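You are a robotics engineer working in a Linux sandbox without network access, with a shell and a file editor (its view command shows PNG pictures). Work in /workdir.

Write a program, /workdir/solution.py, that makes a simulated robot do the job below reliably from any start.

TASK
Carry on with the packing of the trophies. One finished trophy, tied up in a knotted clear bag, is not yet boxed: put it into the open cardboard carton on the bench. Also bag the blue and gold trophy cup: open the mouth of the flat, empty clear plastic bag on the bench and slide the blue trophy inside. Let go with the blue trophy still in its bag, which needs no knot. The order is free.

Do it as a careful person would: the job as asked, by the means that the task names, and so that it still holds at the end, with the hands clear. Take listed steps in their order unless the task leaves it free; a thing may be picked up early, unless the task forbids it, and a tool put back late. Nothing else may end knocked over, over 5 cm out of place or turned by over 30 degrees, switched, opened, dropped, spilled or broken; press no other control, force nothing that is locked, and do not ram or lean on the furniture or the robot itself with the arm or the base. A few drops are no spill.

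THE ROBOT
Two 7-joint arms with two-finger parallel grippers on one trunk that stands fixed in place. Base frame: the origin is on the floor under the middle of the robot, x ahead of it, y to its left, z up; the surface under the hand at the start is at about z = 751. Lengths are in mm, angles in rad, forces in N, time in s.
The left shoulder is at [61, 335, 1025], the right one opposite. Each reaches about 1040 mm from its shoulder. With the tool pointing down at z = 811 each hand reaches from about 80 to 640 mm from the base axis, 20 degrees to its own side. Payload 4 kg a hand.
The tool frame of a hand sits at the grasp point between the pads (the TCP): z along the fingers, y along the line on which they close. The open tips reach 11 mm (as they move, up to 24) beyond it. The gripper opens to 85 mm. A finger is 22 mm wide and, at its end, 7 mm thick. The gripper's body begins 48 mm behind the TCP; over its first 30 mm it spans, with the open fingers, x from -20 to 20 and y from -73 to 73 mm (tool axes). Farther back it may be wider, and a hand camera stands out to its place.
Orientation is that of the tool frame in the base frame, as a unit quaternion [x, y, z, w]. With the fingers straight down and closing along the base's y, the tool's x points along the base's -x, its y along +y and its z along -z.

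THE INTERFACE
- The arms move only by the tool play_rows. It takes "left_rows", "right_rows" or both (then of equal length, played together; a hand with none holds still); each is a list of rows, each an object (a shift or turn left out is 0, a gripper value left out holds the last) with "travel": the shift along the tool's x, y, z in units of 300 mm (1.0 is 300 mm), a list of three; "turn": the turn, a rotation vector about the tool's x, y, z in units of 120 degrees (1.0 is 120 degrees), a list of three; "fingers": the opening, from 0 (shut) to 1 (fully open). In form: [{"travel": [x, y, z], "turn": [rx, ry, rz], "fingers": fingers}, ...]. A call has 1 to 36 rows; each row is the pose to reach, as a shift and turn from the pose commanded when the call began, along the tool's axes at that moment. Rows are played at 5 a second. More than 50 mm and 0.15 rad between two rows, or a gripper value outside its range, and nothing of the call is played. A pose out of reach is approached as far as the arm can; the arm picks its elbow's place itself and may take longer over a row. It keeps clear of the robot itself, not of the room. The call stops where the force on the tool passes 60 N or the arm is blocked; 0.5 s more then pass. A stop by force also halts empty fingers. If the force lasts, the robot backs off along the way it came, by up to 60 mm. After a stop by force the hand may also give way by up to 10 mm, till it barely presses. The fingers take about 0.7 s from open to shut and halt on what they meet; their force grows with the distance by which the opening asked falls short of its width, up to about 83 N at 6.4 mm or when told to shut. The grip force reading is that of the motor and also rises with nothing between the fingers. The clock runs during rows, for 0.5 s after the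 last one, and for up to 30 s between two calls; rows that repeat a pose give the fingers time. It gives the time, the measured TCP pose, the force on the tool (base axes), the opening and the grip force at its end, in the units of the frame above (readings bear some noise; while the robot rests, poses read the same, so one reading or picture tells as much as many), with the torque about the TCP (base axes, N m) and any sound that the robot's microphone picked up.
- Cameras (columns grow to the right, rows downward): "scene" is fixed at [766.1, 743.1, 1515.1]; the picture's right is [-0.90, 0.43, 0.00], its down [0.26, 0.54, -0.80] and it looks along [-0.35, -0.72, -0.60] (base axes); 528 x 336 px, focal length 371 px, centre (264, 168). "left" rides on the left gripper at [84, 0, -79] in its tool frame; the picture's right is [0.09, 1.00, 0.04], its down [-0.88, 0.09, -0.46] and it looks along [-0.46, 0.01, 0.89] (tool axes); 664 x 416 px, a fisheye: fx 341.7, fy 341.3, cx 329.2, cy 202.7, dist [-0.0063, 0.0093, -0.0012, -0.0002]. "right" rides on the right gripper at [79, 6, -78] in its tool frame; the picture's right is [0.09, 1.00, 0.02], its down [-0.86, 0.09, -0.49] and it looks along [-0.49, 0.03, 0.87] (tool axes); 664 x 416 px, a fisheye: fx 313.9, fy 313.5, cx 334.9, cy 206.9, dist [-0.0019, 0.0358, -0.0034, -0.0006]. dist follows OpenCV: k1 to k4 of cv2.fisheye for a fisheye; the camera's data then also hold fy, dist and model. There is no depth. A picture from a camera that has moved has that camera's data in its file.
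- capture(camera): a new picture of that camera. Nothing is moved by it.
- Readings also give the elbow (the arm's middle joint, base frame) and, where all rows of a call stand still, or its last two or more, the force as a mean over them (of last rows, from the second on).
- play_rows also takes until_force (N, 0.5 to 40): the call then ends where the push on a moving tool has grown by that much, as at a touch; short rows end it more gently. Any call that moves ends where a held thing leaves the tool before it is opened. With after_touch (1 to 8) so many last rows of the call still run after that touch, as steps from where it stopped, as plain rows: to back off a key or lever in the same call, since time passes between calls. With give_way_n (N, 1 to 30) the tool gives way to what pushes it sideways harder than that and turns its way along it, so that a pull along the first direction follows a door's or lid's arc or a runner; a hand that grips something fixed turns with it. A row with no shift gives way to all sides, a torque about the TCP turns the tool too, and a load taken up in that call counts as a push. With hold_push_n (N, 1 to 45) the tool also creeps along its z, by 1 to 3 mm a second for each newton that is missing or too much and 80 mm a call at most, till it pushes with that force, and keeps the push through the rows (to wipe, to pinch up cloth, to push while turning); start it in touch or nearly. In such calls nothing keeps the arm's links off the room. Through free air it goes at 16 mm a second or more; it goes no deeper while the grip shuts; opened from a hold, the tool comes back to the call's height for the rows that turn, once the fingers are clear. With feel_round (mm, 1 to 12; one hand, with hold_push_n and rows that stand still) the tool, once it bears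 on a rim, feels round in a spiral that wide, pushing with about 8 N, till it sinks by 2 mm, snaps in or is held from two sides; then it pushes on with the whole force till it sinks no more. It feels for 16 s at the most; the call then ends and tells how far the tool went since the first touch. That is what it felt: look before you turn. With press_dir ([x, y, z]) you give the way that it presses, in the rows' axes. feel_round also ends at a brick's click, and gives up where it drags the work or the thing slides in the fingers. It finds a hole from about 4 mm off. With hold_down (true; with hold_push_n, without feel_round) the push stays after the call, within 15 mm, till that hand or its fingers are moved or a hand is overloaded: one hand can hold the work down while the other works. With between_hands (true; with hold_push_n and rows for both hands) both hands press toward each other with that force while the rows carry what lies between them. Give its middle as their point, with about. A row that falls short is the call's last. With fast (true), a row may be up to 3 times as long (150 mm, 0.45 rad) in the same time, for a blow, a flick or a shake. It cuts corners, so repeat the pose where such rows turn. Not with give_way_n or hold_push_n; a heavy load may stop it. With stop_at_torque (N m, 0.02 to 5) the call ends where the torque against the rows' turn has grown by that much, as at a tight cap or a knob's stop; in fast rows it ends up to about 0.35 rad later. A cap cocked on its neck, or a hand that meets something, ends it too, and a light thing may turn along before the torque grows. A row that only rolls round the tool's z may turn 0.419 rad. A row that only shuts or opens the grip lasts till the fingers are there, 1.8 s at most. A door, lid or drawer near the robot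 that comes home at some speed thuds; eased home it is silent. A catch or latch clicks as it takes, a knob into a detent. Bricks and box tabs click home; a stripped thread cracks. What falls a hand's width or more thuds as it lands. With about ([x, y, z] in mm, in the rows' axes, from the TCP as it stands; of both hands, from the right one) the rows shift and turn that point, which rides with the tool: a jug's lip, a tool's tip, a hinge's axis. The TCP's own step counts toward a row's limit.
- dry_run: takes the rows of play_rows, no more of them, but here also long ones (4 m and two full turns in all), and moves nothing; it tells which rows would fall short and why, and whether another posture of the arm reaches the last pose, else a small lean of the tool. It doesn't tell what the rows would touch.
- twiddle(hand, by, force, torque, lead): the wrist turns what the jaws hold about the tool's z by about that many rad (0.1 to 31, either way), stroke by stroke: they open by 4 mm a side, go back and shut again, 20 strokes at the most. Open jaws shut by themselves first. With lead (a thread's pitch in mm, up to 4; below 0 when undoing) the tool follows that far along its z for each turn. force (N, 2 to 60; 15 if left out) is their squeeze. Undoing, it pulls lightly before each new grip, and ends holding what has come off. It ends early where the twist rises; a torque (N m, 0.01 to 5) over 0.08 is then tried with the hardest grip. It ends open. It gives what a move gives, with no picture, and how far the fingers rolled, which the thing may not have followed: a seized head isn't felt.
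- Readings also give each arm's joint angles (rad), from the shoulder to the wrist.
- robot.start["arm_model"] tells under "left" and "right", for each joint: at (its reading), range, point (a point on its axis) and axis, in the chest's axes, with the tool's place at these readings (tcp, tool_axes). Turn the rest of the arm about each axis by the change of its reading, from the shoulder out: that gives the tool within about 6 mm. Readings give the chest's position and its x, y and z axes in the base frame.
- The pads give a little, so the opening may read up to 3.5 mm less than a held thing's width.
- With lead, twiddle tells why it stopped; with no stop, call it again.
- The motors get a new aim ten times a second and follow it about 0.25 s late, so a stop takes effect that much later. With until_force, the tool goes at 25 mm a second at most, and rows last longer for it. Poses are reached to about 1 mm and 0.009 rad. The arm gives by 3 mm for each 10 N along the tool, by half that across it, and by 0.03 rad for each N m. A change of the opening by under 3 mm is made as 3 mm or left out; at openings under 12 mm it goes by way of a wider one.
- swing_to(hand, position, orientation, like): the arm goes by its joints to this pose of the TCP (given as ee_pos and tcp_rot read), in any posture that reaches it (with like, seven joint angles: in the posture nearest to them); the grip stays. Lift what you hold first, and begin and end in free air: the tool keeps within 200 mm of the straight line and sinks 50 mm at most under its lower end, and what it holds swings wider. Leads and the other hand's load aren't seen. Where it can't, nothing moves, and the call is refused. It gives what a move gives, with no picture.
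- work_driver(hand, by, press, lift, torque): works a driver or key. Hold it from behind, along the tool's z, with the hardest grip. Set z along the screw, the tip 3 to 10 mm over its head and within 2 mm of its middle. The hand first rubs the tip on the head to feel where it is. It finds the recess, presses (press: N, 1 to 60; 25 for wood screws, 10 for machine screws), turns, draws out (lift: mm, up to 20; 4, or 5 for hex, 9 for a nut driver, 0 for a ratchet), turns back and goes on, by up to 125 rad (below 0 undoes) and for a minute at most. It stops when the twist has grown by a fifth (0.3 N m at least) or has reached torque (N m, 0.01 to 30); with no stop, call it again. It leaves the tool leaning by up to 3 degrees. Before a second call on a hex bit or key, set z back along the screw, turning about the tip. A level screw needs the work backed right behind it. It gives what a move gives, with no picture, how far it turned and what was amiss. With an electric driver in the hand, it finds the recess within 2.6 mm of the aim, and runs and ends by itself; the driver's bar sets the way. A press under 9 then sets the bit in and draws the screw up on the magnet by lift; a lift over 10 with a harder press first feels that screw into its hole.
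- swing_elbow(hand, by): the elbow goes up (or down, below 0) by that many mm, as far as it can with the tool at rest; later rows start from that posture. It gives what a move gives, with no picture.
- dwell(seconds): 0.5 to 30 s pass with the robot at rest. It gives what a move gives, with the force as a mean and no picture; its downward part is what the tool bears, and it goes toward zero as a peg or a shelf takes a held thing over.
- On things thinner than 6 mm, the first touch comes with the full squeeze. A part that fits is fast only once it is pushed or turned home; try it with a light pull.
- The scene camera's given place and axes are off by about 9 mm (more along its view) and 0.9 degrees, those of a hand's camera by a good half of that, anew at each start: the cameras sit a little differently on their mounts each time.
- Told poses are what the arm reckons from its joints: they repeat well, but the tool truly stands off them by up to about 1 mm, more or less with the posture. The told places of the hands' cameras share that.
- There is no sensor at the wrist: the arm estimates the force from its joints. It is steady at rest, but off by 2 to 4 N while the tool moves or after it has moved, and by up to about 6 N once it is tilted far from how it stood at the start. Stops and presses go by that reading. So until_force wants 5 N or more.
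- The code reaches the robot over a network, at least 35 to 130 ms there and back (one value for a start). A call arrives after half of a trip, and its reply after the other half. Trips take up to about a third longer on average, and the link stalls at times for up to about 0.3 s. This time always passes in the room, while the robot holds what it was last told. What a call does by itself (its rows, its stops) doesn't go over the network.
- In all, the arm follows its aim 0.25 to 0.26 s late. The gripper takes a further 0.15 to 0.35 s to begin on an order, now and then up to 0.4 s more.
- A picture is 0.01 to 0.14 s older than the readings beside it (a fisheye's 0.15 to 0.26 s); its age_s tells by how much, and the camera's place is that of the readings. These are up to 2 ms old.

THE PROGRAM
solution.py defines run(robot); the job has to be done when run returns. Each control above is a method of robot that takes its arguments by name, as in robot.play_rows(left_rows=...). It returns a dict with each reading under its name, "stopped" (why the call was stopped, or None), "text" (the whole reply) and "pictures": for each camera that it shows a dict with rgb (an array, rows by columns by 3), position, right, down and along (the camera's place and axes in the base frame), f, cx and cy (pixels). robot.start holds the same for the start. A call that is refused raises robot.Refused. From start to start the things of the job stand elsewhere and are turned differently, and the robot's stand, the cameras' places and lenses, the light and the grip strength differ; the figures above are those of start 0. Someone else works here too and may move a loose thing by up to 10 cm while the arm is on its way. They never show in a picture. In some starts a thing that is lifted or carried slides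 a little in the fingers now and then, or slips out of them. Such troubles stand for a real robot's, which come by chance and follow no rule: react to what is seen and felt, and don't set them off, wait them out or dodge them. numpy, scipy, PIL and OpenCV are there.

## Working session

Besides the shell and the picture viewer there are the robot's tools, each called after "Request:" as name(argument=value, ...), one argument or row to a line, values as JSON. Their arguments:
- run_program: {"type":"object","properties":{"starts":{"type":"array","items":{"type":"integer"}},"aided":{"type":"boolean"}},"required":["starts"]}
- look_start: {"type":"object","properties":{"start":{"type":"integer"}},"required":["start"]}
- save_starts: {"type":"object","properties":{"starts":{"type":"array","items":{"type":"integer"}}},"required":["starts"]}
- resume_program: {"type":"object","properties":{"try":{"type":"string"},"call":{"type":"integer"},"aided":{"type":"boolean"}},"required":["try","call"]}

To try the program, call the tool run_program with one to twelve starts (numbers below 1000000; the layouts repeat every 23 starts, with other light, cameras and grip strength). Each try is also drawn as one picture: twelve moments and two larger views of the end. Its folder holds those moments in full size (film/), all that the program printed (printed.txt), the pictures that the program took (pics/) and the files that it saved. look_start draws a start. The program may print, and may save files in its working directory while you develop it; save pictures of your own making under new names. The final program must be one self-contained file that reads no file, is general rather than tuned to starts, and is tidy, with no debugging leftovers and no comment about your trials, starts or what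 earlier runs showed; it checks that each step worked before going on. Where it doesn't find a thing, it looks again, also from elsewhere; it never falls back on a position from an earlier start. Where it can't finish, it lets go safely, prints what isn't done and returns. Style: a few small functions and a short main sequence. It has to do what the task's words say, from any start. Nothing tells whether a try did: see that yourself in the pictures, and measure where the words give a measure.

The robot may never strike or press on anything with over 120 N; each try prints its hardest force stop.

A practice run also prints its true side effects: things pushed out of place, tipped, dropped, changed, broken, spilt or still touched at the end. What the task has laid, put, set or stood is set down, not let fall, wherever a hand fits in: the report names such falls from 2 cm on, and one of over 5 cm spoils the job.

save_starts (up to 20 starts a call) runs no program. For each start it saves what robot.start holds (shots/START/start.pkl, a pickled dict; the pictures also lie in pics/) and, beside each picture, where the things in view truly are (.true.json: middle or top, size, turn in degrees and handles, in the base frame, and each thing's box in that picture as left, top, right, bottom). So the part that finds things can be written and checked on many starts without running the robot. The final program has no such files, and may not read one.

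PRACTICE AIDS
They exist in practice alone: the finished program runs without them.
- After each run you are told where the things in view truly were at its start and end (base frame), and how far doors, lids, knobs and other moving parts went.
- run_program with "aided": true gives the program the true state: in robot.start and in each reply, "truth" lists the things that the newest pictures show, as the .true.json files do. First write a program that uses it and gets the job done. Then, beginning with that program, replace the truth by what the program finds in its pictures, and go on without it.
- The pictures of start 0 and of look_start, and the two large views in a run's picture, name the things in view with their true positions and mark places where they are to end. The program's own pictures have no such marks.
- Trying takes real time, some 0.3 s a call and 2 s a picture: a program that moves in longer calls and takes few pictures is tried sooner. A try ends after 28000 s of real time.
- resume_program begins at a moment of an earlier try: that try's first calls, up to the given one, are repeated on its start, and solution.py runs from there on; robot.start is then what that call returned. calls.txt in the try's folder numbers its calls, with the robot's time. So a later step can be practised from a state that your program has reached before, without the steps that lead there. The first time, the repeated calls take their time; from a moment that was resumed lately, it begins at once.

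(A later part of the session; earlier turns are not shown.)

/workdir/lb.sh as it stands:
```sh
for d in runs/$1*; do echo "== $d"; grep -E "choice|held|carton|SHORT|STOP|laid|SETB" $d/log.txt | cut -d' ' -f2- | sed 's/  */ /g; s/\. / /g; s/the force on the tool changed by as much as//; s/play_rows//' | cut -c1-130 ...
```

```bash
cd /workdir && cat src/b_view.py src/c_find.py src/d_plan.py
```

```text
# ---------------------------------------------------------------- pictures

def blur(image, sigma):
    return cv2.GaussianBlur(image, (0, 0), sigma)


def mounted(pose, error):
    """A camera's pose, corrected by a shift and a rotation vector in its own axes."""
    step = shift(error[:3])
    step[:3, :3] = cv2.Rodrigues(error[3:])[0]
    return pose @ step


class View:
    """One picture with its camera, and maps of it that hardly depend on the light's strength."""

    def __init__(self, picture, camera, rig):
        self.camera, self.mounts = camera, rig.mounts
        self.told = shift(picture['position'])
        self.told[:3, :3] = np.transpose([picture['right'], picture['down'], picture['along']])
        self.focal = np.array([picture['f'], picture.get('fy', picture['f'])])
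        self.centre = np.array([picture['cx'], picture['cy']]) - .5
        self.angles = np.linspace(0, 1.45, 600)
        self.radii = (self.angles * np.polyval([*picture['dist'][::-1], 1], self.angles ** 2)
                      if 'dist' in picture else np.tan(self.angles))
        self.rgb = np.ascontiguousarray(picture['rgb'], np.uint8)
        red, green, blue = np.moveaxis(np.log(blur(np.float32(self.rgb), .7) + 10), 2, 0)
        self.light = (red + green + blue) / 3
        self.usable = self.clear_of_gripper(rig) if camera in HANDS else np.ones(red.shape, bool)
        wood = (red > blue + .15) & (red > np.median(red)) | (red - blue == (red - blue).max())
        self.blueness, self.greenness = (tint - np.median(tint[wood]) for tint in (blue - green, green - red))
        self.blue = np.clip((self.blueness + self.greenness - .55) / .3, 0, 1) * np.clip((blue - red) / .25, 0, 1)
        self.gold = np.clip((-self.blueness - .15) / .2, 0, 1)
        self.film = (self.blueness + self.greenness) * (1 - self.blue)

    @property
    def pose(self):
        return mounted(self.told, self.mounts[self.camera])

    def clear_of_gripper(self, rig):
        in_tool = inverse(rig.pose(self.camera)) @ self.told
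        rays = self.rays(np.dstack(np.indices(self.light.shape)[::-1])) @ in_tool[:3, :3].T
        reach = (in_tool[0, 3] - 5) / np.maximum(-rays[..., :1], 1e-3)
        _, across, along = np.moveaxis(place(in_tool) + rays * reach, 2, 0)
        beside = np.abs(across) - rig.opening(self.camera) / 2
        gripper = (along < np.interp(beside, [16, 27, 80], [42, 4, -40])) & ((beside > -8) | (along < -35))
        black = ndimage.binary_opening(self.rgb.max(2) < 4, iterations=2)
        return ~gripper & ~ndimage.binary_dilation(black, iterations=5)

    def rays(self, pixels):
        """Unit rays in the camera's axes."""
        flat = (pixels - self.centre) / self.focal
        radius = np.linalg.norm(flat, axis=-1, keepdims=True) + 1e-9
        angle = np.interp(radius, self.radii, self.angles)
        return np.concatenate([flat / radius * np.sin(angle), np.cos(angle)], -1)

    def pixels(self, points):
        pose = self.pose
        local = (points - place(pose)) @ pose[:3, :3]
        radius = np.linalg.norm(local[..., :2], axis=-1, keepdims=True) + 1e-9
        spread = np.interp(np.arctan2(radius, local[..., 2:]), self.angles, self.radii, right=9)
        return self.centre + self.focal * spread * local[..., :2] / radius

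    def at(self, image, points):
        """A map's values where the points appear; NaN where they can't be seen."""
        pixels = np.float32(self.pixels(points)).reshape(-1, points.shape[-2], 2)
        masked = np.where(self.usable, np.float32(image), np.float32('nan'))
        return cv2.remap(masked, pixels, None, cv2.INTER_LINEAR, borderValue=np.nan).reshape(points.shape[:-1])


def plane(frame, reach_x, reach_y, pitch):
    """A grid of points on a frame's xy plane, indexed [x, y]."""
    x, y = (np.arange(-int(reach / pitch), int(reach / pitch) + 1) * pitch for reach in (reach_x, reach_y))
    return place(frame) + x[:, None, None] * frame[:3, 0] + y[:, None] * frame[:3, 1]


def matched_rays(views):
    """For the features that two views share: the views' numbers and the two rays."""
    sift, features, pairs, rays = cv2.SIFT_create(contrastThreshold=.012), [], [], []
    for view in views:
        spots, codes = sift.detectAndCompute(cv2.cvtColor(view.rgb, cv2.COLOR_RGB2GRAY), np.uint8(view.usable))
        features.append((view.rays(np.array([spot.pt for spot in spots]) - .25), codes))
    for i, j in itertools.combinations(range(len(views)), 2):
        for best, second in cv2.BFMatcher().knnMatch(features[i][1], features[j][1], k=2):
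            if best.distance < .78 * second.distance:
                pairs.append((i, j))
                rays.append((features[i][0][best.queryIdx], features[j][0][best.trainIdx]))
    return np.array(pairs), np.array(rays)


def calibrate(rig, views):
    """Find how the cameras truly sit on their mounts: rays to the same feature must meet."""
    pairs, rays = matched_rays(views)
    usual = np.array([3.5, 3.5, 7, .006, .006, .006]) * [[1], [1], [1.7]]

    def misses(errors):
        rig.mounts.update(zip(rig.mounts, errors.reshape(3, 6) * usual))
        poses = np.array([view.pose for view in views])[pairs]
        a, b = np.einsum('nkij,nkj->kni', poses[..., :3, :3], rays)
        base = place(poses[:, 1]) - place(poses[:, 0])
        lever = np.linalg.norm(np.cross(base, a), axis=1) + np.linalg.norm(np.cross(base, b), axis=1) + 100
        return 450 * (np.cross(a, b) * base).sum(1) / lever

    errors = np.zeros(18)
    for tolerance in (6, 3, 1.5, 1, .7, .7):
        weights = 1 / (1 + (misses(errors) / tolerance) ** 2) / tolerance
        errors = optimize.least_squares(lambda e: np.r_[weights * misses(e), e], errors).x
    misses(errors)


def bench_height(views):
    """The height at which the grain of the bench lines up in all views."""
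    def agreement(height, pitch):
        grid = plane(shift(540, 0, height), 260, 420, pitch)
        tops = [view.at(blur(view.light, pitch / 3), grid) for view in views]
        grain = np.nan_to_num([np.tanh((top - blur(top, 2)) / .015) for top in tops])
        return (grain.sum(0) ** 2).sum() / (grain ** 2).sum()

    lowest = min(view.pose[2, 3] for view in views)
    rough = max(np.arange(lowest - 620, lowest - 220, 5), key=lambda height: agreement(height, 5))
    return max(rough + np.arange(-8, 8.1, .5), key=lambda height: agreement(height, 2))


# ---------------------------------------------------------------- finding things

BENCH_HEIGHT, BAG_LENGTH, BAG_WIDTH = 756., 311., 160.


def lying(guesses, height):
    """Frames on the bench for rows of x, y and heading."""
    return shift(guesses[..., 0], guesses[..., 1], height) @ turn(Z, guesses[..., 2])


def every(*ranges):
    return np.array(list(itertools.product(*ranges)), float)


def around(frame, pitch, *others):
    """Rows of x, y and heading for the places to which a thing may have been moved."""
    return every(*(middle + np.arange(-5, 6) * pitch for middle in frame[:2, 3]),
                 heading(frame[:3, 0]) + np.arange(-24, 25, 8), *others)


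def search(score, guesses, spread, keep=48, rounds=9):
    """Refine the best guesses by ever smaller random steps; score gets the rows and how coarse they are (1 to 0)."""
    def rate(rows, coarse):
        return np.concatenate([score(rows[i:i + 2000], coarse) for i in range(0, len(rows), 2000)])

    values = rate(guesses, 1)
    for coarse in .68 ** np.arange(rounds):
        seeds = guesses[np.argsort(-values)[:max(3, int(keep * coarse))]]
        tries = seeds[:, None] + coarse * np.multiply(spread, RANDOM.normal(size=(len(seeds), 60, len(spread))))
        tries[:, 0] = seeds
        rated = rate(tries.reshape(-1, len(spread)), coarse).reshape(len(seeds), -1)
        guesses, values = tries[np.arange(len(seeds)), rated.argmax(1)], rated.max(1)
    return guesses[values.argmax()], values.max()


def carton_panels():
    """The corners of the carton's walls and open flaps, in its own frame."""
    for side, out, half, height, angle in ((270, 140, 145, 145, 140), (180, 145, 139, 142, 125),
                                           (90, 140, 145, 145, 96), (0, 145, 139, 142, 104)):
        foot, fold = np.array([out, 0, 0]), np.array([out, 0, height])
        tip = fold + 139 * turn(Y, angle)[:3, :3] @ -X
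        for low, high in ((foot, fold), (fold, tip)):
            yield apply(turn(Z, side), [low - half * Y, low + half * Y, high + half * Y, high - half * Y])


def edge_distances(view, bins):
    """For each of several directions, how far each pixel is from an edge that runs that way."""
    dx, dy = (cv2.Sobel(blur(view.light, 1), -1, *order) * 100 for order in ((1, 0), (0, 1)))
    edges = (cv2.Canny(np.int16(dx), np.int16(dy), 14, 36, L2gradient=True) > 0) & view.usable
    direction = np.arctan2(dx, -dy)
    return np.array([cv2.distanceTransform(np.uint8(~edges | (np.abs(np.sin(direction - angle)) > .26)), cv2.DIST_L2, 3)
                     for angle in np.arange(bins) * np.pi / bins])


def find_carton(views, height, scale, near=None):
    """The carton's frame and scale, from the edges of its walls and flaps, and how well they fit."""
    bins, panels = 12, np.array(list(carton_panels()))
    edges = np.concatenate([panels[:, [1, 2]], panels[:, [2, 3]], panels[1::2, [3, 0]], panels[::2, [0, 1]]])
    distances = [edge_distances(view, bins) for view in views]

    def score(guesses, coarse):
        marks = np.linspace(edges[:, 0], edges[:, 1], 5 if coarse == 1 else 9, axis=1)[:, 1:-1]
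        points = apply(lying(guesses, height), marks.reshape(-1, 3) * guesses[:, 3, None, None])
        total = 0
        for view, distance in zip(views, distances):
            pixels = view.pixels(points).reshape(len(guesses), *marks.shape[:2], 2)
            run = np.gradient(pixels, axis=2)
            direction = np.rint(np.arctan2(run[..., 1], run[..., 0]) * bins / np.pi).astype(int) % bins
            inside = np.clip(pixels, 0, np.subtract(view.usable.shape[::-1], 1))
            column, row = np.moveaxis(np.rint(inside).astype(int), 3, 0)
            seen = view.usable[row, column] & (inside == pixels).all(3)
            support = 1 / (1 + (distance[direction, row, column] / (1.5 + 9 * coarse)) ** 2)
            total += (seen * (support - .1 - .25 * coarse)).mean((1, 2))
        return total / len(views)

    if near is None:
        guesses = every(range(420, 1080, 32), range(-820, -60, 32), range(0, 360, 8), [scale])
        quarters = search(score, guesses, [16, 16, 4, .01])[0] + np.outer(range(0, 360, 90), [0, 0, 1, 0])
        best, fit = search(score, np.repeat(quarters, 4, 0), [10, 10, 3, .01])
    else:
        best, fit = search(score, around(near, 22, [scale]), [12, 12, 4, 0])
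    return lying(best, height), best[3], fit


# The ends of round things, from the tip inward: rows of (distance from the middle toward the foot, radius).
TROPHY_CUP = np.array([(-113, 30), (-106, 29.4), (-95, 28.5), (-84, 27.6), (-73, 26.7)])
TROPHY_FOOT = np.array([(113.5, 13.5), (110, 13.5), (100, 11), (93, 11)])
PACK_TOP = np.array([(-119, 33), (-110, 33), (-85, 38.5), (-60, 40), (-35, 41), (-10, 37)])
PACK_FOOT = np.array([(119, 16.5), (110, 16.5), (90, 19), (65, 24.5), (40, 28), (15, 34)])


def axis_frame(frame, scale):
    """For a round thing that lies at a bench frame: the frame at its middle whose z runs toward its foot."""
    return frame @ pointing(26 * scale * Z, 0, 6)


def outline(view, axes, shape, grow):
    """For many poses of a round thing: points on the outline of one of its ends, pushed outward by grow."""
    along, radii = axes[:, None, :3, 2], shape[:, 1:]
    middles, outward = place(axes)[:, None] + shape[:, :1] * along, np.sign(shape[0, 0]) * along
    sight = unit(middles - place(view.pose))
    side = unit(np.cross(along, sight))
    bulge = np.cross(along, side) * np.sign((sight * outward).sum(2, keepdims=True))
    flanks = [(middles + sign * (radii + grow) * side)[:, 1:] for sign in (-1, 1)]
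    tip = [(middles + radii * (part * side + np.sqrt(1 - part ** 2) * bulge) + grow * outward)[:, :1]
           for part in np.linspace(-.75, .75, 6)]
    return np.concatenate(flanks + tip, 1)


def contrast(view, image, axes, shape, margin):
    """By how much a map is higher just inside an outline than just outside it."""
    inner, outer = (view.at(image, outline(view, axes, shape, grow)) for grow in (-margin, margin))
    return inner - outer


def along_axis(view, image, axes, first, last):
    return view.at(image, apply(axes, np.linspace(first, last, 8)[:, None] * Z))


def seen_mean(samples):
    """The mean of each row over all views; what could not be seen counts a little against it."""
    samples = np.hstack(samples)
    return np.nansum(samples, 1) / np.where(np.isnan(samples), .3, 1).sum(1)


def trophy_fit(views, axes, scale, coarse):
    cup, foot, stem = [], [], []
    for view in views:
        blue, gold = (blur(image, 1 + 4 * coarse) for image in (view.blue, view.gold))
        cup.append(contrast(view, blue, axes, TROPHY_CUP * scale, 2.5 + 12 * coarse))
        foot.append(contrast(view, gold, axes, TROPHY_FOOT * scale, 2.5 + 8 * coarse))
        stem.append(along_axis(view, gold - .3, axes, 0, 110 * scale))
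    return .6 * seen_mean(cup) + .25 * seen_mean(foot) + (.1 + .3 * coarse) * seen_mean(stem)


def pack_fit(views, axes, scale, coarse):
    film, bare = [], []
    for view in views:
        milky, shiny = blur(view.greenness + .3 * view.blueness, 1 + 4 * coarse), blur(view.blue + view.gold, 4)
        for end in (PACK_TOP * scale, PACK_FOOT * scale):
            film.append(np.tanh(contrast(view, milky, axes, end, 8 + 10 * coarse) / .04 - .7))
            bare += [view.at(shiny, outline(view, axes, end, grow)) for grow in (-20, 12)]
    return seen_mean(film) - 2 * np.maximum(seen_mean(bare) - .05, 0)


def find_round(fit, views, bench, near=None):
    """The axis frame of the trophy or the pack, lying on the bench outside the carton, and how well it fits."""
    def score(guesses, coarse):
        axes = axis_frame(lying(guesses, bench.height), bench.scale)
        moved = 0 if near is None else np.linalg.norm(apply(axes - near, [100 * Z, -100 * Z]), axis=2).max(1)
        return fit(views, axes, bench.scale, coarse) - np.interp(moved, [20, 100], [0, .1])

    guesses = every(range(200, 860, 22), range(-700, 700, 22), range(0, 360, 15))
    guesses = guesses[np.abs(apply(inverse(bench.carton), guesses)[:, :2]).max(1) > 165 * bench.scale]
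    if near is not None:
        guesses = guesses[np.linalg.norm(guesses[:, :2] - near[:2, 3], axis=1) < 140]
    best, value = search(score, guesses, [9, 9, 6])
    return axis_frame(lying(best, bench.height), bench.scale), value


def find_bag(views, height, scale, near=None):
    """The frame at the middle of the flat bag, with x from its mouth to its closed end, and how well it fits."""
    half = np.array([BAG_LENGTH, BAG_WIDTH, 0]) * scale / 2
    border = np.array([(x, y, 0) for x in (-1, 1) for y in (-.7, -.25, .25, .7)] +
                      [(x, y, 0) for y in (-1, 1) for x in np.linspace(-.85, .85, 7)])

    def score(guesses, coarse):
        inner, outer = (apply(lying(guesses, height + 2), border * half + np.fix(border) * sign * (6 + 14 * coarse))
                        for sign in (-1, 1))
        films = [(view, blur(view.film, 2 + 4 * coarse)) for view in views]
        return seen_mean([np.tanh((view.at(film, inner) - view.at(film, outer)) / .2) for view, film in films])

    guesses = every(range(440, 1000, 22), range(-350, 450, 22), range(-48, 49, 8)) if near is None else around(near, 22)
    best, value = search(score, guesses, [9, 9, 3])
    return lying(best, height), value


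def front_edge(view, bag, scale):
    """The frame at the middle of the edge of the bag's mouth, which may bulge or be drawn askew."""
    mouth, film = bag @ shift(-BAG_LENGTH * scale / 2, 0, 0), blur(view.film, 2)
    across = np.nan_to_num(view.at(film, plane(mouth @ shift(30, 0, 3), 10, 110, 1))).mean(0) > .2
    mouth = mouth @ shift(0, np.sum(np.flatnonzero(across) - 110) / max(across.sum(), 1), 0)
    along = np.nan_to_num(view.at(film, plane(mouth @ shift(3 * Z), 45, 10, 1))).mean(1)
    return mouth @ shift(np.argmax(along[8:] - along[:-8]) - 41, 0, 0)


# ---------------------------------------------------------------- keeping clear

LEAST_ROOM, AMPLE_ROOM = 8., 30.
DROOP = 38.  # how far a thing that is held from above may swing down in weak fingers


def hand_balls(opening):
    """Balls (x, y, z, radius) in the tool frame that cover the gripper, its cameras and the wrist."""
    gap = opening / 2
    finger = (gap + 3, 14 - .15 * opening, 11), (gap + 7, -12, 14), (.7 * gap + 17, -38, 18), (.3 * gap + 42, -65, 21)
    return np.array([(0, side * y, z, radius) for side in (-1, 1) for y, z, radius in finger] +
                    [(0, 0, -back, 40 + back / 50) for back in range(95, 280, 36)] +
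                    [(78, 0, -92, 27), (58, -24, -165, 30), (58, 24, -165, 30)])


def posed(pose, balls):
    centres = apply(pose, balls[:, :3])
    return np.concatenate([centres, balls[:, 3:] + 0 * centres[..., :1]], -1)


def round_balls(axis, scale):
    """Balls that cover the trophy or the pack at an axis frame."""
    profile = (-95, 43), (-50, 47), (-10, 45), (30, 37), (70, 26), (98, 20)
    return posed(axis, scale * np.array([(4, 0, along, radius) for along, radius in profile]))


def arm_balls(arm, joints, opening):
    """The tool's poses and the balls that cover the whole arm, for many postures."""
    tool, points, axes = arm.forward(joints)
    shoulder, elbow, wrist = np.swapaxes(points[:, 1::2], 0, 1)
    centres = [*np.linspace(shoulder, elbow, 5)[1:], *np.linspace(elbow, wrist, 9)[1:-1],
               wrist - 18 * axes[:, 5], wrist + 18 * axes[:, 5]]
    links = np.insert(np.stack(centres, 1), 3, [55, 55, 55, 68, 60, 54, 48, 44, 44, 44, 48, 42, 42], axis=2)
    return tool, np.concatenate([links, posed(tool, hand_balls(opening))], 1)


def obstacles(bench):
    """Boxes, as pose and half size: the robot's mast and columns, the shelf's zone and the carton's panels."""
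    yield shift(-30, 0, 1000), (24, 24, 900)
    for side in (-1, 1):
        yield shift(60, 330 * side, 800), (48, 48, 160)
    yield bench.work @ shift(bench.scale * np.array([415, 0, 700])), bench.scale * np.array([300, 900, 190])
    for corners in carton_panels():
        first, second, _, last = apply(bench.carton, corners * bench.scale)
        pose, sides = shift((second + last) / 2), np.array([second - first, last - first])
        pose[:3, :3] = unit(np.vstack([sides, np.cross(*sides)])).T
        yield pose, (*np.linalg.norm(sides, axis=1) / 2, 2)


class Space:
    """The room that one arm has, with the thing that it holds, among the other things."""

    def __init__(self, rig, bench, hand, opening=None, handling=None, droops=(0, DROOP)):
        self.rig, self.bench, self.hand, self.arm, self.droops = rig, bench, hand, rig.arms[hand], droops
        self.opening = rig.opening(hand) if opening is None else opening
        self.boxes = [(inverse(pose), half) for pose, half in obstacles(bench)]
        other, = set(HANDS) - {hand}
        things = [axis for name, axis in bench.lying.items() if name not in (handling, 'bag')]
        if rig.held[other] is not None:
            things.append(rig.pose(other) @ rig.held[other])
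        _, (balls,) = arm_balls(rig.arms[other], rig.joints(other)[None], rig.opening(other))
        self.things = round_balls(np.reshape(things, (-1, 4, 4)), bench.scale).reshape(-1, 4)
        self.balls = np.vstack([balls, self.things])

    def room(self, joints, held=None):
        """For many postures: the least gap to anything, and the height of the lowest part over the bench."""
        tool, balls = arm_balls(self.arm, joints, self.opening)
        gaps = [6 * ((balls[..., 2] - balls[..., 3]).min(1) - self.bench.height)]
        if held is not None:
            balls = np.hstack([balls, *(round_balls(tool @ turn(Y, -droop) @ held, self.bench.scale) for droop in self.droops)])
        centres, radii = balls[..., :3].reshape(-1, 3), balls[..., 3]
        nearest = (cdist(centres, self.balls[:, :3]) - self.balls[:, 3]).min(1, initial=np.inf)
        for into_box, half in self.boxes:
            outside = np.maximum(np.abs(apply(into_box, centres)) - half, 0)
            nearest = np.minimum(nearest, np.sqrt(np.einsum('ij,ij->i', outside, outside)))
        gaps.append((nearest.reshape(radii.shape) - radii).min(1))
        return np.minimum(*gaps), (balls[..., 2] - radii).min(1) - self.bench.height

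    def trace(self, way, held=None, joints=None):
        """The gaps along many ways (a list of stacks of poses), below zero where out of reach, and the last postures."""
        joints, gaps = self.arm.upright(way[0])[0] if joints is None else joints, []
        for pose in [way[0]] + [pose for a, b in zip(way, way[1:]) for pose in between(a, b, steps(a, b, 40, .2))]:
            joints, short = self.arm.follow(joints, pose)
            gaps.append(np.minimum(self.room(joints, held)[0], AMPLE_ROOM) - 5 * np.maximum(short - .5, 0))
        return np.array(gaps), joints

    def route(self, goal):
        """Postures that lead clear of everything from where the arm is to the upright posture for a pose."""
        now, ((end,), (short,)) = self.rig.joints(self.hand), self.arm.upright(goal[None])
        held = self.rig.held[self.hand]
        end_gaps, end_heights = self.room(np.array([now, end]), held)
        floor = min(*end_heights, 140 * self.bench.scale) - 2 * AMPLE_ROOM

        def postures(detours):
            return np.linspace(now, end, 4) + np.pad(detours.reshape(-1, 2, 7), ((0, 0), (1, 1), (0, 0)))

        def gaps(detours):
            stops = postures(detours)
            joints = np.linspace(stops[:, :-1], stops[:, 1:], 12, endpoint=False, axis=2).reshape(-1, 7)
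            gap, height = self.room(joints, held)
            beyond = np.abs(np.clip(stops, *self.arm.limits) - stops)[:, 1:-1].sum((1, 2))
            return np.minimum(gap, height - floor).reshape(len(detours), -1) - 1000 * beyond[:, None]

        def score(detours, _):
            lack = np.maximum(1.5 * AMPLE_ROOM - gaps(detours), 0)
            return -np.sqrt((lack ** 2).sum(1)) - 10 * np.linalg.norm(detours, axis=1)

        if short < 3 and gaps(np.zeros((1, 14))).min() >= min(1.5 * AMPLE_ROOM, end_gaps.min() - 1):
            return [end]
        best, _ = search(score, RANDOM.normal(0, .3, (400, 14)), [.15] * 14, keep=8, rounds=6)
        if short >= 3 or gaps(best[None]).min() < min(LEAST_ROOM, end_gaps[0] - 1):
            raise Setback(f'the {self.hand} arm has no clear way')
        return postures(best)[0, 1:]


def choose(gaps, awkwardness, choices, spread, least=LEAST_ROOM):
    """The choice that keeps clear best without being awkward, or None if none keeps clear."""
    def score(rows, _):
        gap = gaps(rows)
        return gap.min(0) + gap.mean(0) + 3 * np.minimum(gap.min(0) - 2 * LEAST_ROOM, 0) - (awkwardness(rows) ** 2).sum(1)

    for _ in range(3):
        best, _ = search(score, choices, spread, keep=24, rounds=8)
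        choices, room = np.tile(best, (24, 1)), gaps(best[None]).min()
        if not -AMPLE_ROOM < room < 2 * LEAST_ROOM:
            break
    note('choice', best.round(), gaps(best[None])[:, 0].round())
    return best if room > least else None


def travel(rig, bench, hand, goal):
    for joints in Space(rig, bench, hand).route(goal):
        rig.swing(hand, joints)


def park(rig, bench, hand):
    side = 1 if hand == 'left' else -1
    travel(rig, bench, hand, leaning([330, 520 * side, bench.overhead - 20], 180 + 70 * side, 0, 0))
```

```bash
cd /workdir && for d in runs/0[6-9]*; do if [ -f $d/log.txt ]; then e=$(grep -i -m1 'squeeze\|empty' $d/log.txt | cut -c1-80); grep -H ' pinch\|^pinch' $d/log.txt | sed 's/runs\///; s/\/log.txt//' | cut -c1-110 | sed "s/$/ | $e/" ; fi; done | tail -90; cat dbg.py | head -40; cat e36.py
```

```text
061_start24:297 pinch 39.58499537331343 [15. -5.] 1.5 1.5 | 
061_start24:468 pinch 33.929996034268655 [23. -2.] 1.5 1.5 | 
061_start24:552 pinch 32.233496232555225 [32. -2.] 1.5 1.5 | 
061_start26:156 pinch 31.782825170519075 [22. -6.] 0.8 0.8 | 
061_start26:230 pinch 31.782825170519075 [24. -6.] 1.5 1.5 | 
061_start26:316 pinch 39.031539683093605 [ 25. -11.] 1.5 1.5 | 
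061_start26:438 pinch 33.45560544265166 [33. -8.] 1.5 1.5 | 
061_start26:554 pinch 31.782825170519075 [ 35. -12.] 1.5 1.5 | 
061_start28:189 pinch 31.250993650800652 [22. -5.] 0.4 0.4 | 
061_start28:252 pinch 31.250993650800652 [27. -9.] 1.2 1.2 | 
061_start28:369 pinch 38.37841325536922 [ 34. -14.] 1.6 1.6 | 
061_start28:468 pinch 32.895782790316474 [ 18. -20.] 1.6 1.6 | 
061_start28:560 pinch 31.250993650800652 [ 28. -18.] 1.6 1.6 | 
061_start31:156 pinch 32.317646547746286 [24. -4.] 0.0 0.0 | 
061_start31:202 pinch 32.317646547746286 [30. -4.] 1.1 1.1 | 
061_start31:303 pinch 39.68833786565333 [ 35. -12.] 1.5 1.5 | 
061_start31:433 pinch 34.018575313417145 [39. -8.] 1.5 1.5 | 
061_start31:558 pinch 32.317646547746286 [38. -6.] 1.5 1.5 | 
061_start33:144 pinch 32.41777816713734 [24. -4.] 1.1 1.1 | 
061_start33:233 pinch 32.41777816713734 [18. -8.] 1.4 1.4 | 
061_start33:313 pinch 39.811306521045864 [ 33. -10.] 1.4 1.4 | 
061_start33:447 pinch 34.12397701803931 [ 34. -14.] 2.5 2.2 | 
061_start33:578 pinch 32.41777816713734 [ 42. -11.] 1.4 1.4 | 
061_start40:183 pinch 28.259091422355848 [21. -4.] 1.6 1.2 | 
061_start40:275 pinch 28.259091422355848 [30. -7.] 1.6 1.6 | 
061_start40:357 pinch 34.70414736078788 [ 10. -14.] 1.2 1.2 | 
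061_start40:453 pinch 29.74641202353247 [ 13. -12.] 1.6 1.6 | 
061_start40:553 pinch 28.259091422355848 [22. -8.] 1.6 1.6 | 
066_start24:183 pinch 40 [24. -5.] 0.0 0.0 43.0 | 
066_start24:249 pinch 43 [32. -3.] 1.5 1.5 54.3 | 
066_start27:166 pinch 38 [23. -4.] 4.8 1.6 6.9 | 
066_start29:209 pinch 39 [24. -6.] 5.2 1.6 57.8 | 
066_start30:186 pinch 40 [25. -6.] 6.7 1.6 24.9 | 
066_start32:199 pinch 35 [22. -3.] 1.5 1.5 12.3 | 
066_start33:177 pinch 40 [25. -5.] 0.0 0.0 21.2 | 
066_start33:262 pinch 43 [ 41. -10.] 2.9 1.4 25.9 | 
068_start24:139 pinch firm 8.5 27.4 27.5 | 
068_start24:169 pinch 40 [26. -6.] 0.8 0.8 19.7 | 
068_start27:186 pinch 38 [23. -5.] 1.6 1.6 20.5 | 
068_start29:184 pinch firm 8.1 27.5 27.5 | 
068_start29:229 pinch 39 [25. -6.] 0.8 0.8 30.3 | 
068_start30:327 pinch 40 [25. -6.] 1.6 1.3 5.2 | 
068_start33:178 pinch firm 6.8 27.9 27.9 | 
068_start33:194 pinch 40 [26. -4.] 1.4 1.4 24.7 | 
068_start34:174 pinch firm 5.3 28.7 28.8 | 
068_start34:191 pinch 38 [23. -6.] 1.2 1.2 92.4 | 
068_start36:211 pinch 35 [22. -4.] 1.4 1.4 49.7 | 
068_start37:178 pinch firm 4.8 28.9 28.9 | 
068_start37:194 pinch 39 [23. -5.] 1.7 1.7 33.4 | 
068_start38:201 pinch 39 [25. -6.] 0.7 0.7 46.4 | 
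068_start39:180 pinch 38 [26. -3.] 1.3 1.3 10.1 | 
070_start23:262 pinch 35 [23. -2.] 1.6 1.6 3.8 | 
070_start25:212 pinch 39 [25. -5.] 1.1 1.1 15.8 | 
070_start26:229 pinch 39 [25. -5.] 1.2 1.2 23.4 | 
070_start27:190 pinch 38 [24. -4.] 1.6 1.6 5.4 | 
070_start28:220 pinch 38 [24. -5.] 0.8 0.8 43.7 | 
070_start30:228 pinch 40 [25. -6.] 1.6 1.6 25.0 | 
070_start31:197 pinch 40 [26. -4.] 0.9 0.9 96.8 | 
070_start40:216 pinch 35 [22. -5.] 1.2 1.2 92.8 | 
070_start41:205 pinch 34 [23. -5.] 1.2 1.2 96.0 | 
070_start42:272 pinch 40 [24. -6.] 1.6 1.3 0.6 | 
070_start43:213 pinch 35 [21. -4.] 1.5 1.5 20.0 | 
070_start44:231 pinch 40 [25. -5.] 1.3 1.3 4.7 | 
080_start101:338 pinch 35 [22. -5.] (1.5, 40.4) 1.5 40.3 | 
080_start102:252 pinch 40 [26. -4.] (1.2, 5.3) 0.9 45.0 | 
080_start104:450 pinch 34 [22. -4.] (1.3, 94.7) 1.3 94.8 | 
080_start106:368 pinch 39 [24. -5.] (1.7, 0.5) 0.0 65.2 | 
080_start106:415 pinch 43 [42. -8.] (1.7, 81.7) 1.7 81.3 | 
080_start110:306 pinch 35 [23. -5.] (1.3, 95.5) 1.3 95.0 | 
080_start111:325 pinch 40 [24. -6.] (1.1, 7.2) 0.9 28.4 | 
080_start114:320 pinch 34 [21. -4.] (1.2, 64.3) 1.2 64.5 | 
080_start92:447 pinch 35 [22. -3.] (1.3, 59.6) 1.3 59.2 | 
080_start96:542 pinch 38 [24. -6.] (1.5, 5.9) 1.5 32.1 | 
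080_start99:302 pinch 40 [24. -5.] (1.3, 3.2) 0.4 88.0 | 
089_start116:605 pinch 40 [26. -4.] (1.5, 6.0) 1.5 39.8 | 
089_start121:540 pinch 39 [26. -6.] (1.6, 17.1) 1.6 17.0 | 
089_start125:534 pinch 40 [25. -4.] (1.1, 1.9) 0.8 28.1 | 
089_start127:490 pinch 34 [21. -5.] (1.5, 0.4) 0.7 95.8 | 
089_start129:860 pinch 39 [25. -5.] (0.8, 61.6) 0.8 61.5 | 
089_start130:441 pinch 39 [26. -5.] (0.0, 0.1) 0.0 55.0 | 
089_start130:502 pinch 43 [39. -3.] (1.5, 68.6) 1.5 68.5 | 
089_start133:409 pinch 35 [22. -4.] (1.5, 47.8) 1.5 48.1 | 
089_start136:571 pinch 40 [26. -4.] (1.1, 9.5) 0.9 42.7 | 
091_start129:349 pinch 39 [24. -5.] (0.8, 61.6) 0.8 61.7 | 
091_start25:432 pinch 39 [24. -6.] (0.8, 13.5) 0.0 49.1 | 
091_start25:474 pinch 43 [ 37. -10.] (1.5, 61.1) 1.5 60.4 | 
091_start25:1976 pinch 39 [ 7. -0.] (0.0, 47.5) 0.0 47.5 | 
091_start25:2023 pinch 43 [-6. 23.] (1.5, 60.4) 1.1 60.9 | 
091_start25:3789 pinch 39 [24. 26.] (1.5, 4.8) 1.5 60.9 | 
091_start32:451 pinch 35 [20. -4.] (1.5, 39.2) 1.5 39.4 | 

import time, pickle, copy
np.set_printoptions(precision=2, suppress=True, linewidth=200)
T0 = time.time()
KEPT = []
def note(*a):
    with open('log.txt', 'a') as f: print(round(time.time() - T0), *a, file=f)
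def plain(x):
    if isinstance(x, View): return ('View', {k: v for k, v in vars(x).items() if k in ('camera', 'mounts', 'told', 'focal', 'centre', 'angles', 'radii', 'rgb', 'usable')})
    if isinstance(x, Rig): return ('Rig', dict(state={k: v for k, v in x.state.items() if k != 'pictures'}, mounts=x.mounts, held=x.held, trails=x.trails, arms={h: vars(a) for h, a in x.arms.items()}))
    if isinstance(x, Mouth): return ('Mouth', dict(lip=x.lip, scale=x.scale))
    if isinstance(x, (list, tuple)): return [plain(y) for y in x]
    return x
def keep(name, *a):
    KEPT.append(name)
    pickle.dump(plain(a), open(f'{name}{KEPT.count(name)}.pkl', 'wb'))
    if isinstance(a[0], Rig): note('kept', name, KEPT.count(name), 'at call', a[0].robot.n)
class Spy:
    def __init__(s, robot): s.r, s.start, s.Refused, s.n = robot, robot.start, robot.Refused, 0
    def __getattr__(s, name):
        def call(**k):
            s.n += 1; out = getattr(s.r, name)(**k)
            if out.get('stopped'): note('STOP call', s.n, name, out['stopped'][11:75], out['left_ft_force'], out['right_ft_force'])
            return out
        return call
_init = Rig.__init__
Rig.__init__ = lambda self, robot: _init(self, Spy(robot))
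_play = Rig.play
def play(self, paths, *a, **k):
    miss = _play(self, paths, *a, **k)
    if 1 < miss < np.inf: note('SHORT call', self.robot.n, miss, {h: (len(p), self.joints(h).round(2).tolist(), self.force(h).round().tolist()) for h, p in paths.items()}, ' '.join(l for l in self.state['text'].split('\n') if not l.startswith(('time:','left_','right_','chest')))[:300])
    return miss
Rig.play = play

DONE=set()
_carry=carry_over
def carry_over(rig,bench,hand,goal):
    if hand=='right' and 'p' not in DONE:
        DONE.add('p'); rig.move(hand,shift(40*Z)@rig.pose(hand),shift(15,-70,90)@rig.pose(hand)@turn(Z,-30),pace=20); rig.grip(hand,85,1); rig.grip(hand,0); raise Setback('injected pack slip')
    _carry(rig,bench,hand,goal)
_take=take
def take(rig,bench,hand,name,*a):
    c=_take(rig,bench,hand,name,*a)
    if name=='trophy' and 't' not in DONE:
        DONE.add('t'); n=2+int(bench.height*1000)%3; rig.move(hand,*carrying_way(rig,rig.pose(hand),Mouth(rig,bench),c)[:n],pace=30); rig.grip(hand,35,6); rig.move(hand,rig.pose(hand)@shift(-25*Z)); rig.grip(hand,0); raise Setback(f'injected trophy slip {n} {rig.opening(hand)}')
    return c
```

```bash
cd /workdir && ls -t e*.py | head -20 | tr '\n' ' '; grep -l "pinch" e*.py | tr '\n' ' '; for f in e26.py e27.py e28.py e29.py; do echo "== $f"; cat $f | cut -c1-220 | head -24; done; cat mk.py; grep -h "kept state" runs/080_start106/log.txt runs/089_start130/log.txt runs/091_start25/log.txt runs/080_start99/log.txt
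```

```text
e36.py e35.py e34.py e33.py e32.py e31.py e30.py e48.py e47.py e46.py e45.py e44.py e43.py e.py e42.py e41.py e40.py exp.py e39.py e38.py e.py e42.py e8.py e9.py == e26.py

def run(robot):
    rig,bench=resumed(robot); m=Mouth(bench); c=np.array(CH,float)
    m.lip=rig.pose('left')@inverse(m.holding(-75))@m.lip; m.lip=shift(*m.lip[:2,3],bench.height)@turn(Z,heading(m.lip[:,0]))
    rig.held['right']=inverse(rim_grip(bench.scale,c))
    way=carrying_way(rig,rig.pose('right'),m,c)
    rig.move('right',way[-1],m.feeding(-75,c)@rim_grip(bench.scale,c),pace=20)
    measure_held(rig,bench); keep('ready',rig,bench,c,m)
    attempt(rig,finish,bench,c,m)
== e27.py

def run(robot):
    rig,B,k,M=prelude(robot); f={29:22,35:22,25:5,43:5}[layout(robot)]
    rig.try_move({'right':[M@pointing([-90,-55,90],6,8),M@pointing([-70,-65,90],0,8)@turn(Z,-105),M@pointing([-66,-70,62],-8,8)@turn(Z,-105)]},opening=0.)
    shots=[]
    def rec(t):
        note(t,rig.opening('left'),round(rig.pose('left')[2,3]-B.height,1),rig.force('left')[2]); shots.append([f'{f}N {t}',rig.look('right')[0]])
    P=lambda h,x=0: M@leaning([6+x,0,h],182,0,0)
    rig.move('left',P(50),pace=30,opening=62*k); rig.move('left',P(25))
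    rig.grip('left',62*k,5,hold_push_n=f)
    for o in (52,42,30):
        rig.grip('left',o*k,2,hold_push_n=f); rec(o)
    rig.move('left',P(55),pace=15); rec('off')
    keep('shots',shots,M)
== e28.py

def sag(o): return 57-np.sqrt(57**2-((o-10)/2)**2)
def settle(rig,z):
    for _ in range(4):
        e=z-rig.pose('left')[2,3]
        if abs(e)<.25: break
        rig.state=rig.robot.play_rows(left_rows=[dict(travel=[0,0,-e/300])])
def run(robot):
    rig,B,k,M=prelude(robot)
    rig.try_move({'right':[M@pointing([-90,-55,90],6,8),M@pointing([-80,-65,90],0,8)@turn(Z,-105),M@pointing([-80,-50,62],4,8)@turn(Z,-105)]},opening=0.)
    shots=[]
    def rec(t): shots.append([t,rig.look('right')[0]])
    P=lambda h,x=6: M@leaning([x,0,h],182,0,0)
    rig.move('left',P(50,-28),pace=30,opening=10); rig.move('left',P(28,-28)); rig.grip('left',10,5,hold_push_n=6)
    z0=rig.pose('left')[2,3]-B.height; rig.try_move({'left':[P(40,-28)]})
    for dz in (4,3,2,1):
        o0=56*k; rig.try_move({'left':[P(40)]},opening=o0); rig.try_move({'left':[P(z0+dz-sag(o0))]},pace=10); settle(rig,B.height+z0+dz-sag(o0))
        gaps=[rig.pose('left')[2,3]-B.height-z0+sag(o0)]
        os_=np.linspace(o0,28,6)[1:]
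        rig.state=rig.robot.play_rows(left_rows=[dict(travel=[0,0,(sag(o)-sag(o0))/300],fingers=o/85) for o in os_ for _ in (0,1)])
        rec(f'{dz}'); note(dz,np.round(gaps+[rig.pose('left')[2,3]-B.height-z0+sag(rig.opening('left'))],1),rig.force('left')[2])
        rig.try_move({'left':[P(55)]},pace=15); rec('off')
    rig.try_move({'left':[P(40,150)]},opening=10); rig.try_move({'left':[P(29,150)]}); rig.grip('left',10,5,hold_push_n=6); note('bare',round(z0,1),'film',round(rig.pose('left')[2,3]-B.height,1))
    keep('shots',shots,M)
== e29.py

def ready(robot):
    rig,bench=resumed(robot); m=Mouth(bench); c=np.array(CH,float)
    m.lip=rig.pose('left')@inverse(m.holding(-75))@m.lip; m.lip=shift(*m.lip[:2,3],bench.height)@turn(Z,heading(m.lip[:,0]))
    g=rim_grip(bench.scale,c); rig.held['right']=inverse(g)
    rig.move('right',carrying_way(rig,rig.pose('right'),m,c)[-1],m.feeding(-75,c)@g,pace=20)
    return rig,bench,m,c,g
def snap(rig): keep('feed', rig.look(*HANDS), rig.pose('left'), rig.pose('right'))
CH=[1,6,0,-5,-3,0,3,-15,-5,63,14.]
# mk.py main.py [run state]  -> solution.py
import sys,glob,base64,re
s=''.join(open(f).read() for f in sorted(glob.glob('src/*.py')))+open('dbg.py').read()
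if len(sys.argv)>2:
    d=open('dev.py').read(); s+=d[d.index('def revive'):d.index('def load')]
    s+=f"SAVED={base64.b64encode(open(f'runs/{sys.argv[2]}/{sys.argv[3]}.pkl','rb').read())!r}\n"
    s+="def resumed(robot):\n    import base64\n    rig,*rest=revive(pickle.loads(base64.b64decode(SAVED))); rig.robot=Spy(robot); [vars(m).setdefault('arm',rig.arms['left']) for m in rest if isinstance(m,Mouth)]; vars(rest[0]).setdefault('empty_squeeze',75); vars(rest[0]).setdefault('put_away',set()); rig.state=robot.dwell(seconds=.5); return (rig,*rest)\n"
open('solution.py','w').write(s+open(sys.argv[1]).read())
264 kept state 1 at call 86
338 kept state 1 at call 58
326 kept state 1 at call 93
1947 kept state 2 at call 268
3684 kept state 3 at call 454
192 kept state 1 at call 60
```

```bash
cd /workdir && for s in 070_start23 070_start27 070_start42 070_start44 070_start25 068_start30 068_start39; do echo "== $s"; grep -A9 ' pinch [0-9]' runs/$s/log.txt | grep -v 'choice\|find\|close\|kept' | cut -c1-60 | head -3;  grep  'feed\|bare\|SETB' runs/$s/log.txt | cut -c1-48 | head -9 | tr '\n' ';'; echo; done; cat e42.py | cut -c1-200
```

```text
== 070_start23
262 pinch 35 [23. -2.] 1.6 1.6 3.8
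571 held 4.3 60.8
673 in hand [ 6.1  0.4  3.8  0.5 -2.9] 0.24 foot [[-5. -1.  
697 feed -31.0 True (1.6, [0.0, -1.0, 0.0]) (3.6;738 feed 22.0 True (1.6, [-0.0, -1.0, -1.0]) (3.;780 feed 76.0 True (1.6, [0.0, -0.0, -0.0]) (3.6;821 feed 129.0 True (1.6, [0.0, 0.0, 0.0]) (3.6,;865 feed 182.0 False (0.7, [0.0, 0.0, -0.0]) (3.;877 SETBACK the trophy did not slide into the ba;
== 070_start27
190 pinch 38 [24. -4.] 1.6 1.6 5.4
520 held 3.6 17.6
599 in hand [ 3.6  0.6 -4.3  0.1 -0.9] 0.33 foot [[-0.  0. -
622 feed -31.0 True (1.6, [-1.0, -1.0, -2.0]) (3;664 feed 22.0 True (1.6, [-1.0, -2.0, -2.0]) (3.;699 feed 76.0 True (1.6, [-1.0, -1.0, -2.0]) (3.;735 feed 129.0 True (1.6, [-1.0, -1.0, -1.0]) (3;780 feed 182.0 True (1.6, [-1.0, -2.0, -1.0]) (3;823 feed 235.0 True (1.6, [0.0, -2.0, -0.0]) (3.;932 SETBACK the left hand did not get there (out;
== 070_start42
272 pinch 40 [24. -6.] 1.6 1.3 0.6
596 held 6.7 88.8
679 in hand [ 6.1  1.4 -3.3 -0.2 -1.4] 0.24 foot [[-0.  2. -
696 feed -31.0 True (1.3, [-0.0, 0.0, 0.0]) (6.7;725 feed 22.0 True (1.3, [-1.0, 0.0, -1.0]) (6.7;755 feed 76.0 True (0.0, [2.0, -1.0, -1.0]) (6.7;761 SETBACK the trophy did not slide into the ba;
== 070_start44
231 pinch 40 [25. -5.] 1.3 1.3 4.7
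455 held 5.6 21.4
538 in hand [ 8.2  1.2  1.8 -0.7 -1.1] 0.23 foot [[3. 4. 2.]
554 feed -31.0 True (1.3, [-2.0, 0.0, -1.0]) (5.;585 feed 22.0 True (1.3, [-1.0, 1.0, -1.0]) (5.6;624 feed 76.0 True (1.3, [-2.0, 1.0, -1.0]) (5.6;664 feed 129.0 True (1.3, [-1.0, -0.0, 0.0]) (5.;700 feed 182.0 True (1.3, [-2.0, 1.0, 0.0]) (5.6;740 feed 235.0 True (1.3, [-2.0, -0.0, 0.0]) (5.;
== 070_start25
212 pinch 39 [25. -5.] 1.1 1.1 15.8
450 held 6.8 60.5
530 in hand [ 5.9  0.8  1.  -0.2 -0.3] 0.28 foot [[5. 2. 1.]
547 feed -31.0 True (1.1, [1.0, 0.0, 3.0]) (6.5,;577 feed 22.0 True (1.1, [0.0, -0.0, 2.0]) (6.5,;609 feed 76.0 True (1.1, [-1.0, -0.0, 2.0]) (6.5;643 feed 129.0 True (1.1, [-2.0, -0.0, 3.0]) (6.;683 feed 182.0 True (1.1, [-2.0, 0.0, 2.0]) (6.5;725 feed 235.0 True (1.1, [-2.0, 0.0, 2.0]) (6.5;
== 068_start30
327 pinch 40 [25. -6.] 1.6 1.3 5.2
  30.  30.  30.  30.  30.]
351 SETBACK the trophy lies where the right hand cannot take
351 SETBACK the trophy lies where the right hand;
== 068_start39
180 pinch 38 [26. -3.] 1.3 1.3 10.1
388 held 6.3 70.7
461 in hand [ 8.1  1.3 -5.8  1.6  1.2] 0.21 foot [[13. -5. -
474 feed -31.0 True (1.3, [0.0, 1.0, 0.0]) (6.3,;500 feed 22.0 True (1.3, [-0.0, -0.0, -0.0]) (6.;532 feed 76.0 True (1.3, [-2.0, -0.0, 1.0]) (6.3;566 feed 129.0 True (1.3, [-1.0, 1.0, -1.0]) (6.;598 feed 182.0 True (1.3, [0.0, 0.0, -1.0]) (6.3;634 feed 235.0 True (0.8, [6.0, 1.0, 1.0]) (6.3,;

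def firm(rig,spread):
    rig.state=rig.robot.play_rows(left_rows=[{'fingers':o/85} for o in [spread]*5+[8]*3],hold_push_n=28)
    note('pinch firm',rig.opening('left'),rig.force('left')[2],rig.robot.dwell(seconds=.5)['left_ft_force'][2])
    rig.grip('left',0,3,hold_push_n=4)
def run(robot):
    global squeeze
    if layout(robot) in (24,29,33,34,37): squeeze=firm
    rig = Rig(robot); bench = survey(rig)
    attempt(rig, bag_trophy, bench)
```

```bash
cd /workdir && cat pv.py; grep -h "find bag\|pinch\|bare\|SETB\|feed 2" runs/080_start106/log.txt runs/089_start130/log.txt | cut -c1-90; head -60 runs/091_start25/log.txt | grep "find bag\|pinch\|bare\|SETB\|feed\|in hand" | cut -c1-100; python pv.py 0.6 3 0 091_start25:mouth1,mouth2,held1,feed1:0 091_start25:held1,feed1:1 089_start129:mouth1:0 091_start129:held1:0 091_start129:held1:1
```

```text
from dev import *
# pv.py scale cols crop(0/1) run:name:cam ...
if os.path.exists("v/s.png"): os.remove("v/s.png")
ims=[]
for a in sys.argv[4:]:
    r,names,cam=a.split(':')
    for d in sorted(glob.glob('runs/'+r+'*')):
      for n in names.split(','):
        for f in sorted(glob.glob(f'{d}/{n}.pkl'),key=lambda f:(len(f),f)):
            x=load(d[5:],os.path.basename(f)[:-4]); vs=[y for y in x if isinstance(y,list) and isinstance(y[0],View)][0]
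            for v in vs:
                if v.camera[0] in cam:
                    im=(v.rgb[30:350,150:510] if int(sys.argv[3]) else v.rgb).copy(); cv2.putText(im,d.split('start')[1]+' '+os.path.basename(f)[:-4],(5,24),0,.8,(255,0,0),2); ims.append(im)
sheet(ims,int(sys.argv[2]),'v/s.png',float(sys.argv[1]))
49 find bag 0.75 [659.  94. 855.]
129 SETBACK the right hand did not get there (stopped in row 5 (right hand): the held thin
237 SETBACK the right hand did not get there (stopped in row 5 (right hand): the held thin
250 SETBACK the left arm has no clear way 158.1
296 find bag 0.77 [3. 1. 0.]
368 pinch 39 [24. -5.] (1.7, 0.5) 0.0 65.2
378 find bag 0.8 [-11.   9.   0.]
415 pinch 43 [42. -8.] (1.7, 81.7) 1.7 81.3
1418 feed 235.0 True (1.7, [3.0, 1.0, -4.0]) (6.1, [-6.0, -1.0, 4.0])
1444 bare 0.0
1531 end bare 0.005
68 find bag 0.7 [696. -18. 848.]
370 find bag 0.78 [3. 0. 0.]
441 pinch 39 [26. -5.] (0.0, 0.1) 0.0 55.0
454 find bag 0.76 [-6. -8.  0.]
502 pinch 43 [39. -3.] (1.5, 68.6) 1.5 68.5
976 feed 235 True (1.5, [4.0, -1.0, -4.0]) (6.5, [-4.0, 1.0, 6.0])
1003 bare 0.0
1084 end bare 0.002
34 find bag 0.75 [710.  98. 857.]
347 find bag 0.75 [ 59. -61.   0.]
351 find bag 0.81 [2. 1. 0.]
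432 pinch 39 [24. -6.] (0.8, 13.5) 0.0 49.1
441 find bag 0.77 [ -9. -26.   0.]
444 find bag 0.77 [-0. -1.  0.]
474 pinch 43 [ 37. -10.] (1.5, 61.1) 1.5 60.4
799 in hand [ 3.8  1.   7.   1.1 -1.8] 0.32 foot [[-4. -4.  7.]]
805 feed -65 True (1.5, [-4.0, -2.0, 1.0]) (3.2, [0.0, 0.0, -2.0])
824 feed -15 True (1.5, [-4.0, -1.0, 1.0]) (3.2, [-0.0, -0.0, -1.0])
858 feed 35 True (1.5, [-2.0, -1.0, 1.0]) (3.2, [0.0, 0.0, -0.0])
876 feed 85 True (1.5, [-1.0, -1.0, 1.0]) (3.2, [-0.0, 0.0, -2.0])
902 feed 135 True (1.5, [2.0, 0.0, -1.0]) (3.2, [-4.0, 1.0, -0.0])
927 feed 185 True (1.5, [8.0, -4.0, -5.0]) (3.2, [-8.0, 3.0, 5.0])
952 feed 235 False (1.5, [2.0, -3.0, -2.0]) (3.2, [-5.0, 2.0, 2.0])
972 bare 0.217
1077 in hand [-0.4  0.2 -0.1  0.2  0.4] 0.33 foot [[ 1. -1. -0.]]
1083 feed -65 True (1.5, [-1.0, -1.0, 2.0]) (3.2, [0.0, 2.0, 0.0])
1094 feed -15 True (1.5, [-1.0, -1.0, 3.0]) (3.2, [-0.0, -1.0, -1.0])
1113 feed 35 True (1.5, [-3.0, 0.0, 2.0]) (3.2, [1.0, 1.0, -2.0])
1128 feed 85 True (1.5, [-2.0, 0.0, 1.0]) (3.2, [-1.0, 1.0, -3.0])
1145 feed 135 True (1.5, [-3.0, -1.0, 2.0]) (3.2, [-1.0, 0.0, -3.0])
1170 feed 185 True (1.5, [2.0, -0.0, -2.0]) (3.2, [-5.0, 2.0, 2.0])Traceback (most recent call last):
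  File "/workdir/pv.py", line 14, in <module>
    sheet(ims,int(sys.argv[2]),'v/s.png',float(sys.argv[1]))
    ~~~~~^^^^^^^^^^^^^^^^^^^^^^^^^^^^^^^^^^^^^^^^^^^^^^^^^^^
  File "/workdir/tools.py", line 11, in sheet
    h=max(i.shape[0] for i in ims); w=max(i.shape[1] for i in ims)
ValueError: max() iterable argument is empty
```

```bash
cd /workdir && python pv.py 0.62 3 0 091_start25:near_bag2,near_bag4,mouth2:l 091_start25:held1:lr 091_start25:feed1:l  089_start116:held1:lr 089_start116:feed1:l
```

```text
(no output)
```

View /workdir/v/s.png

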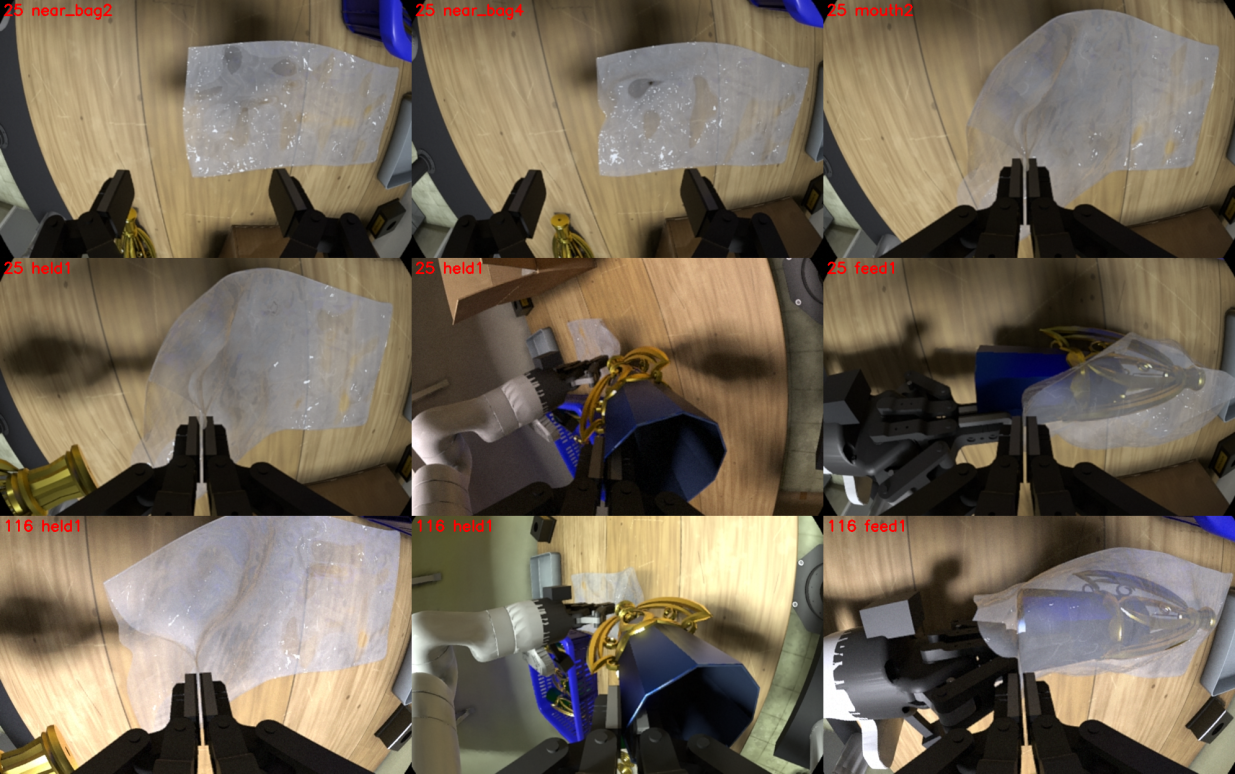

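```bash
cd /workdir && python pv.py 0.3 7 0 '080:mouth*:l' '089:mouth*:l' '091:mouth*:l'
```

```text
(no output)
```

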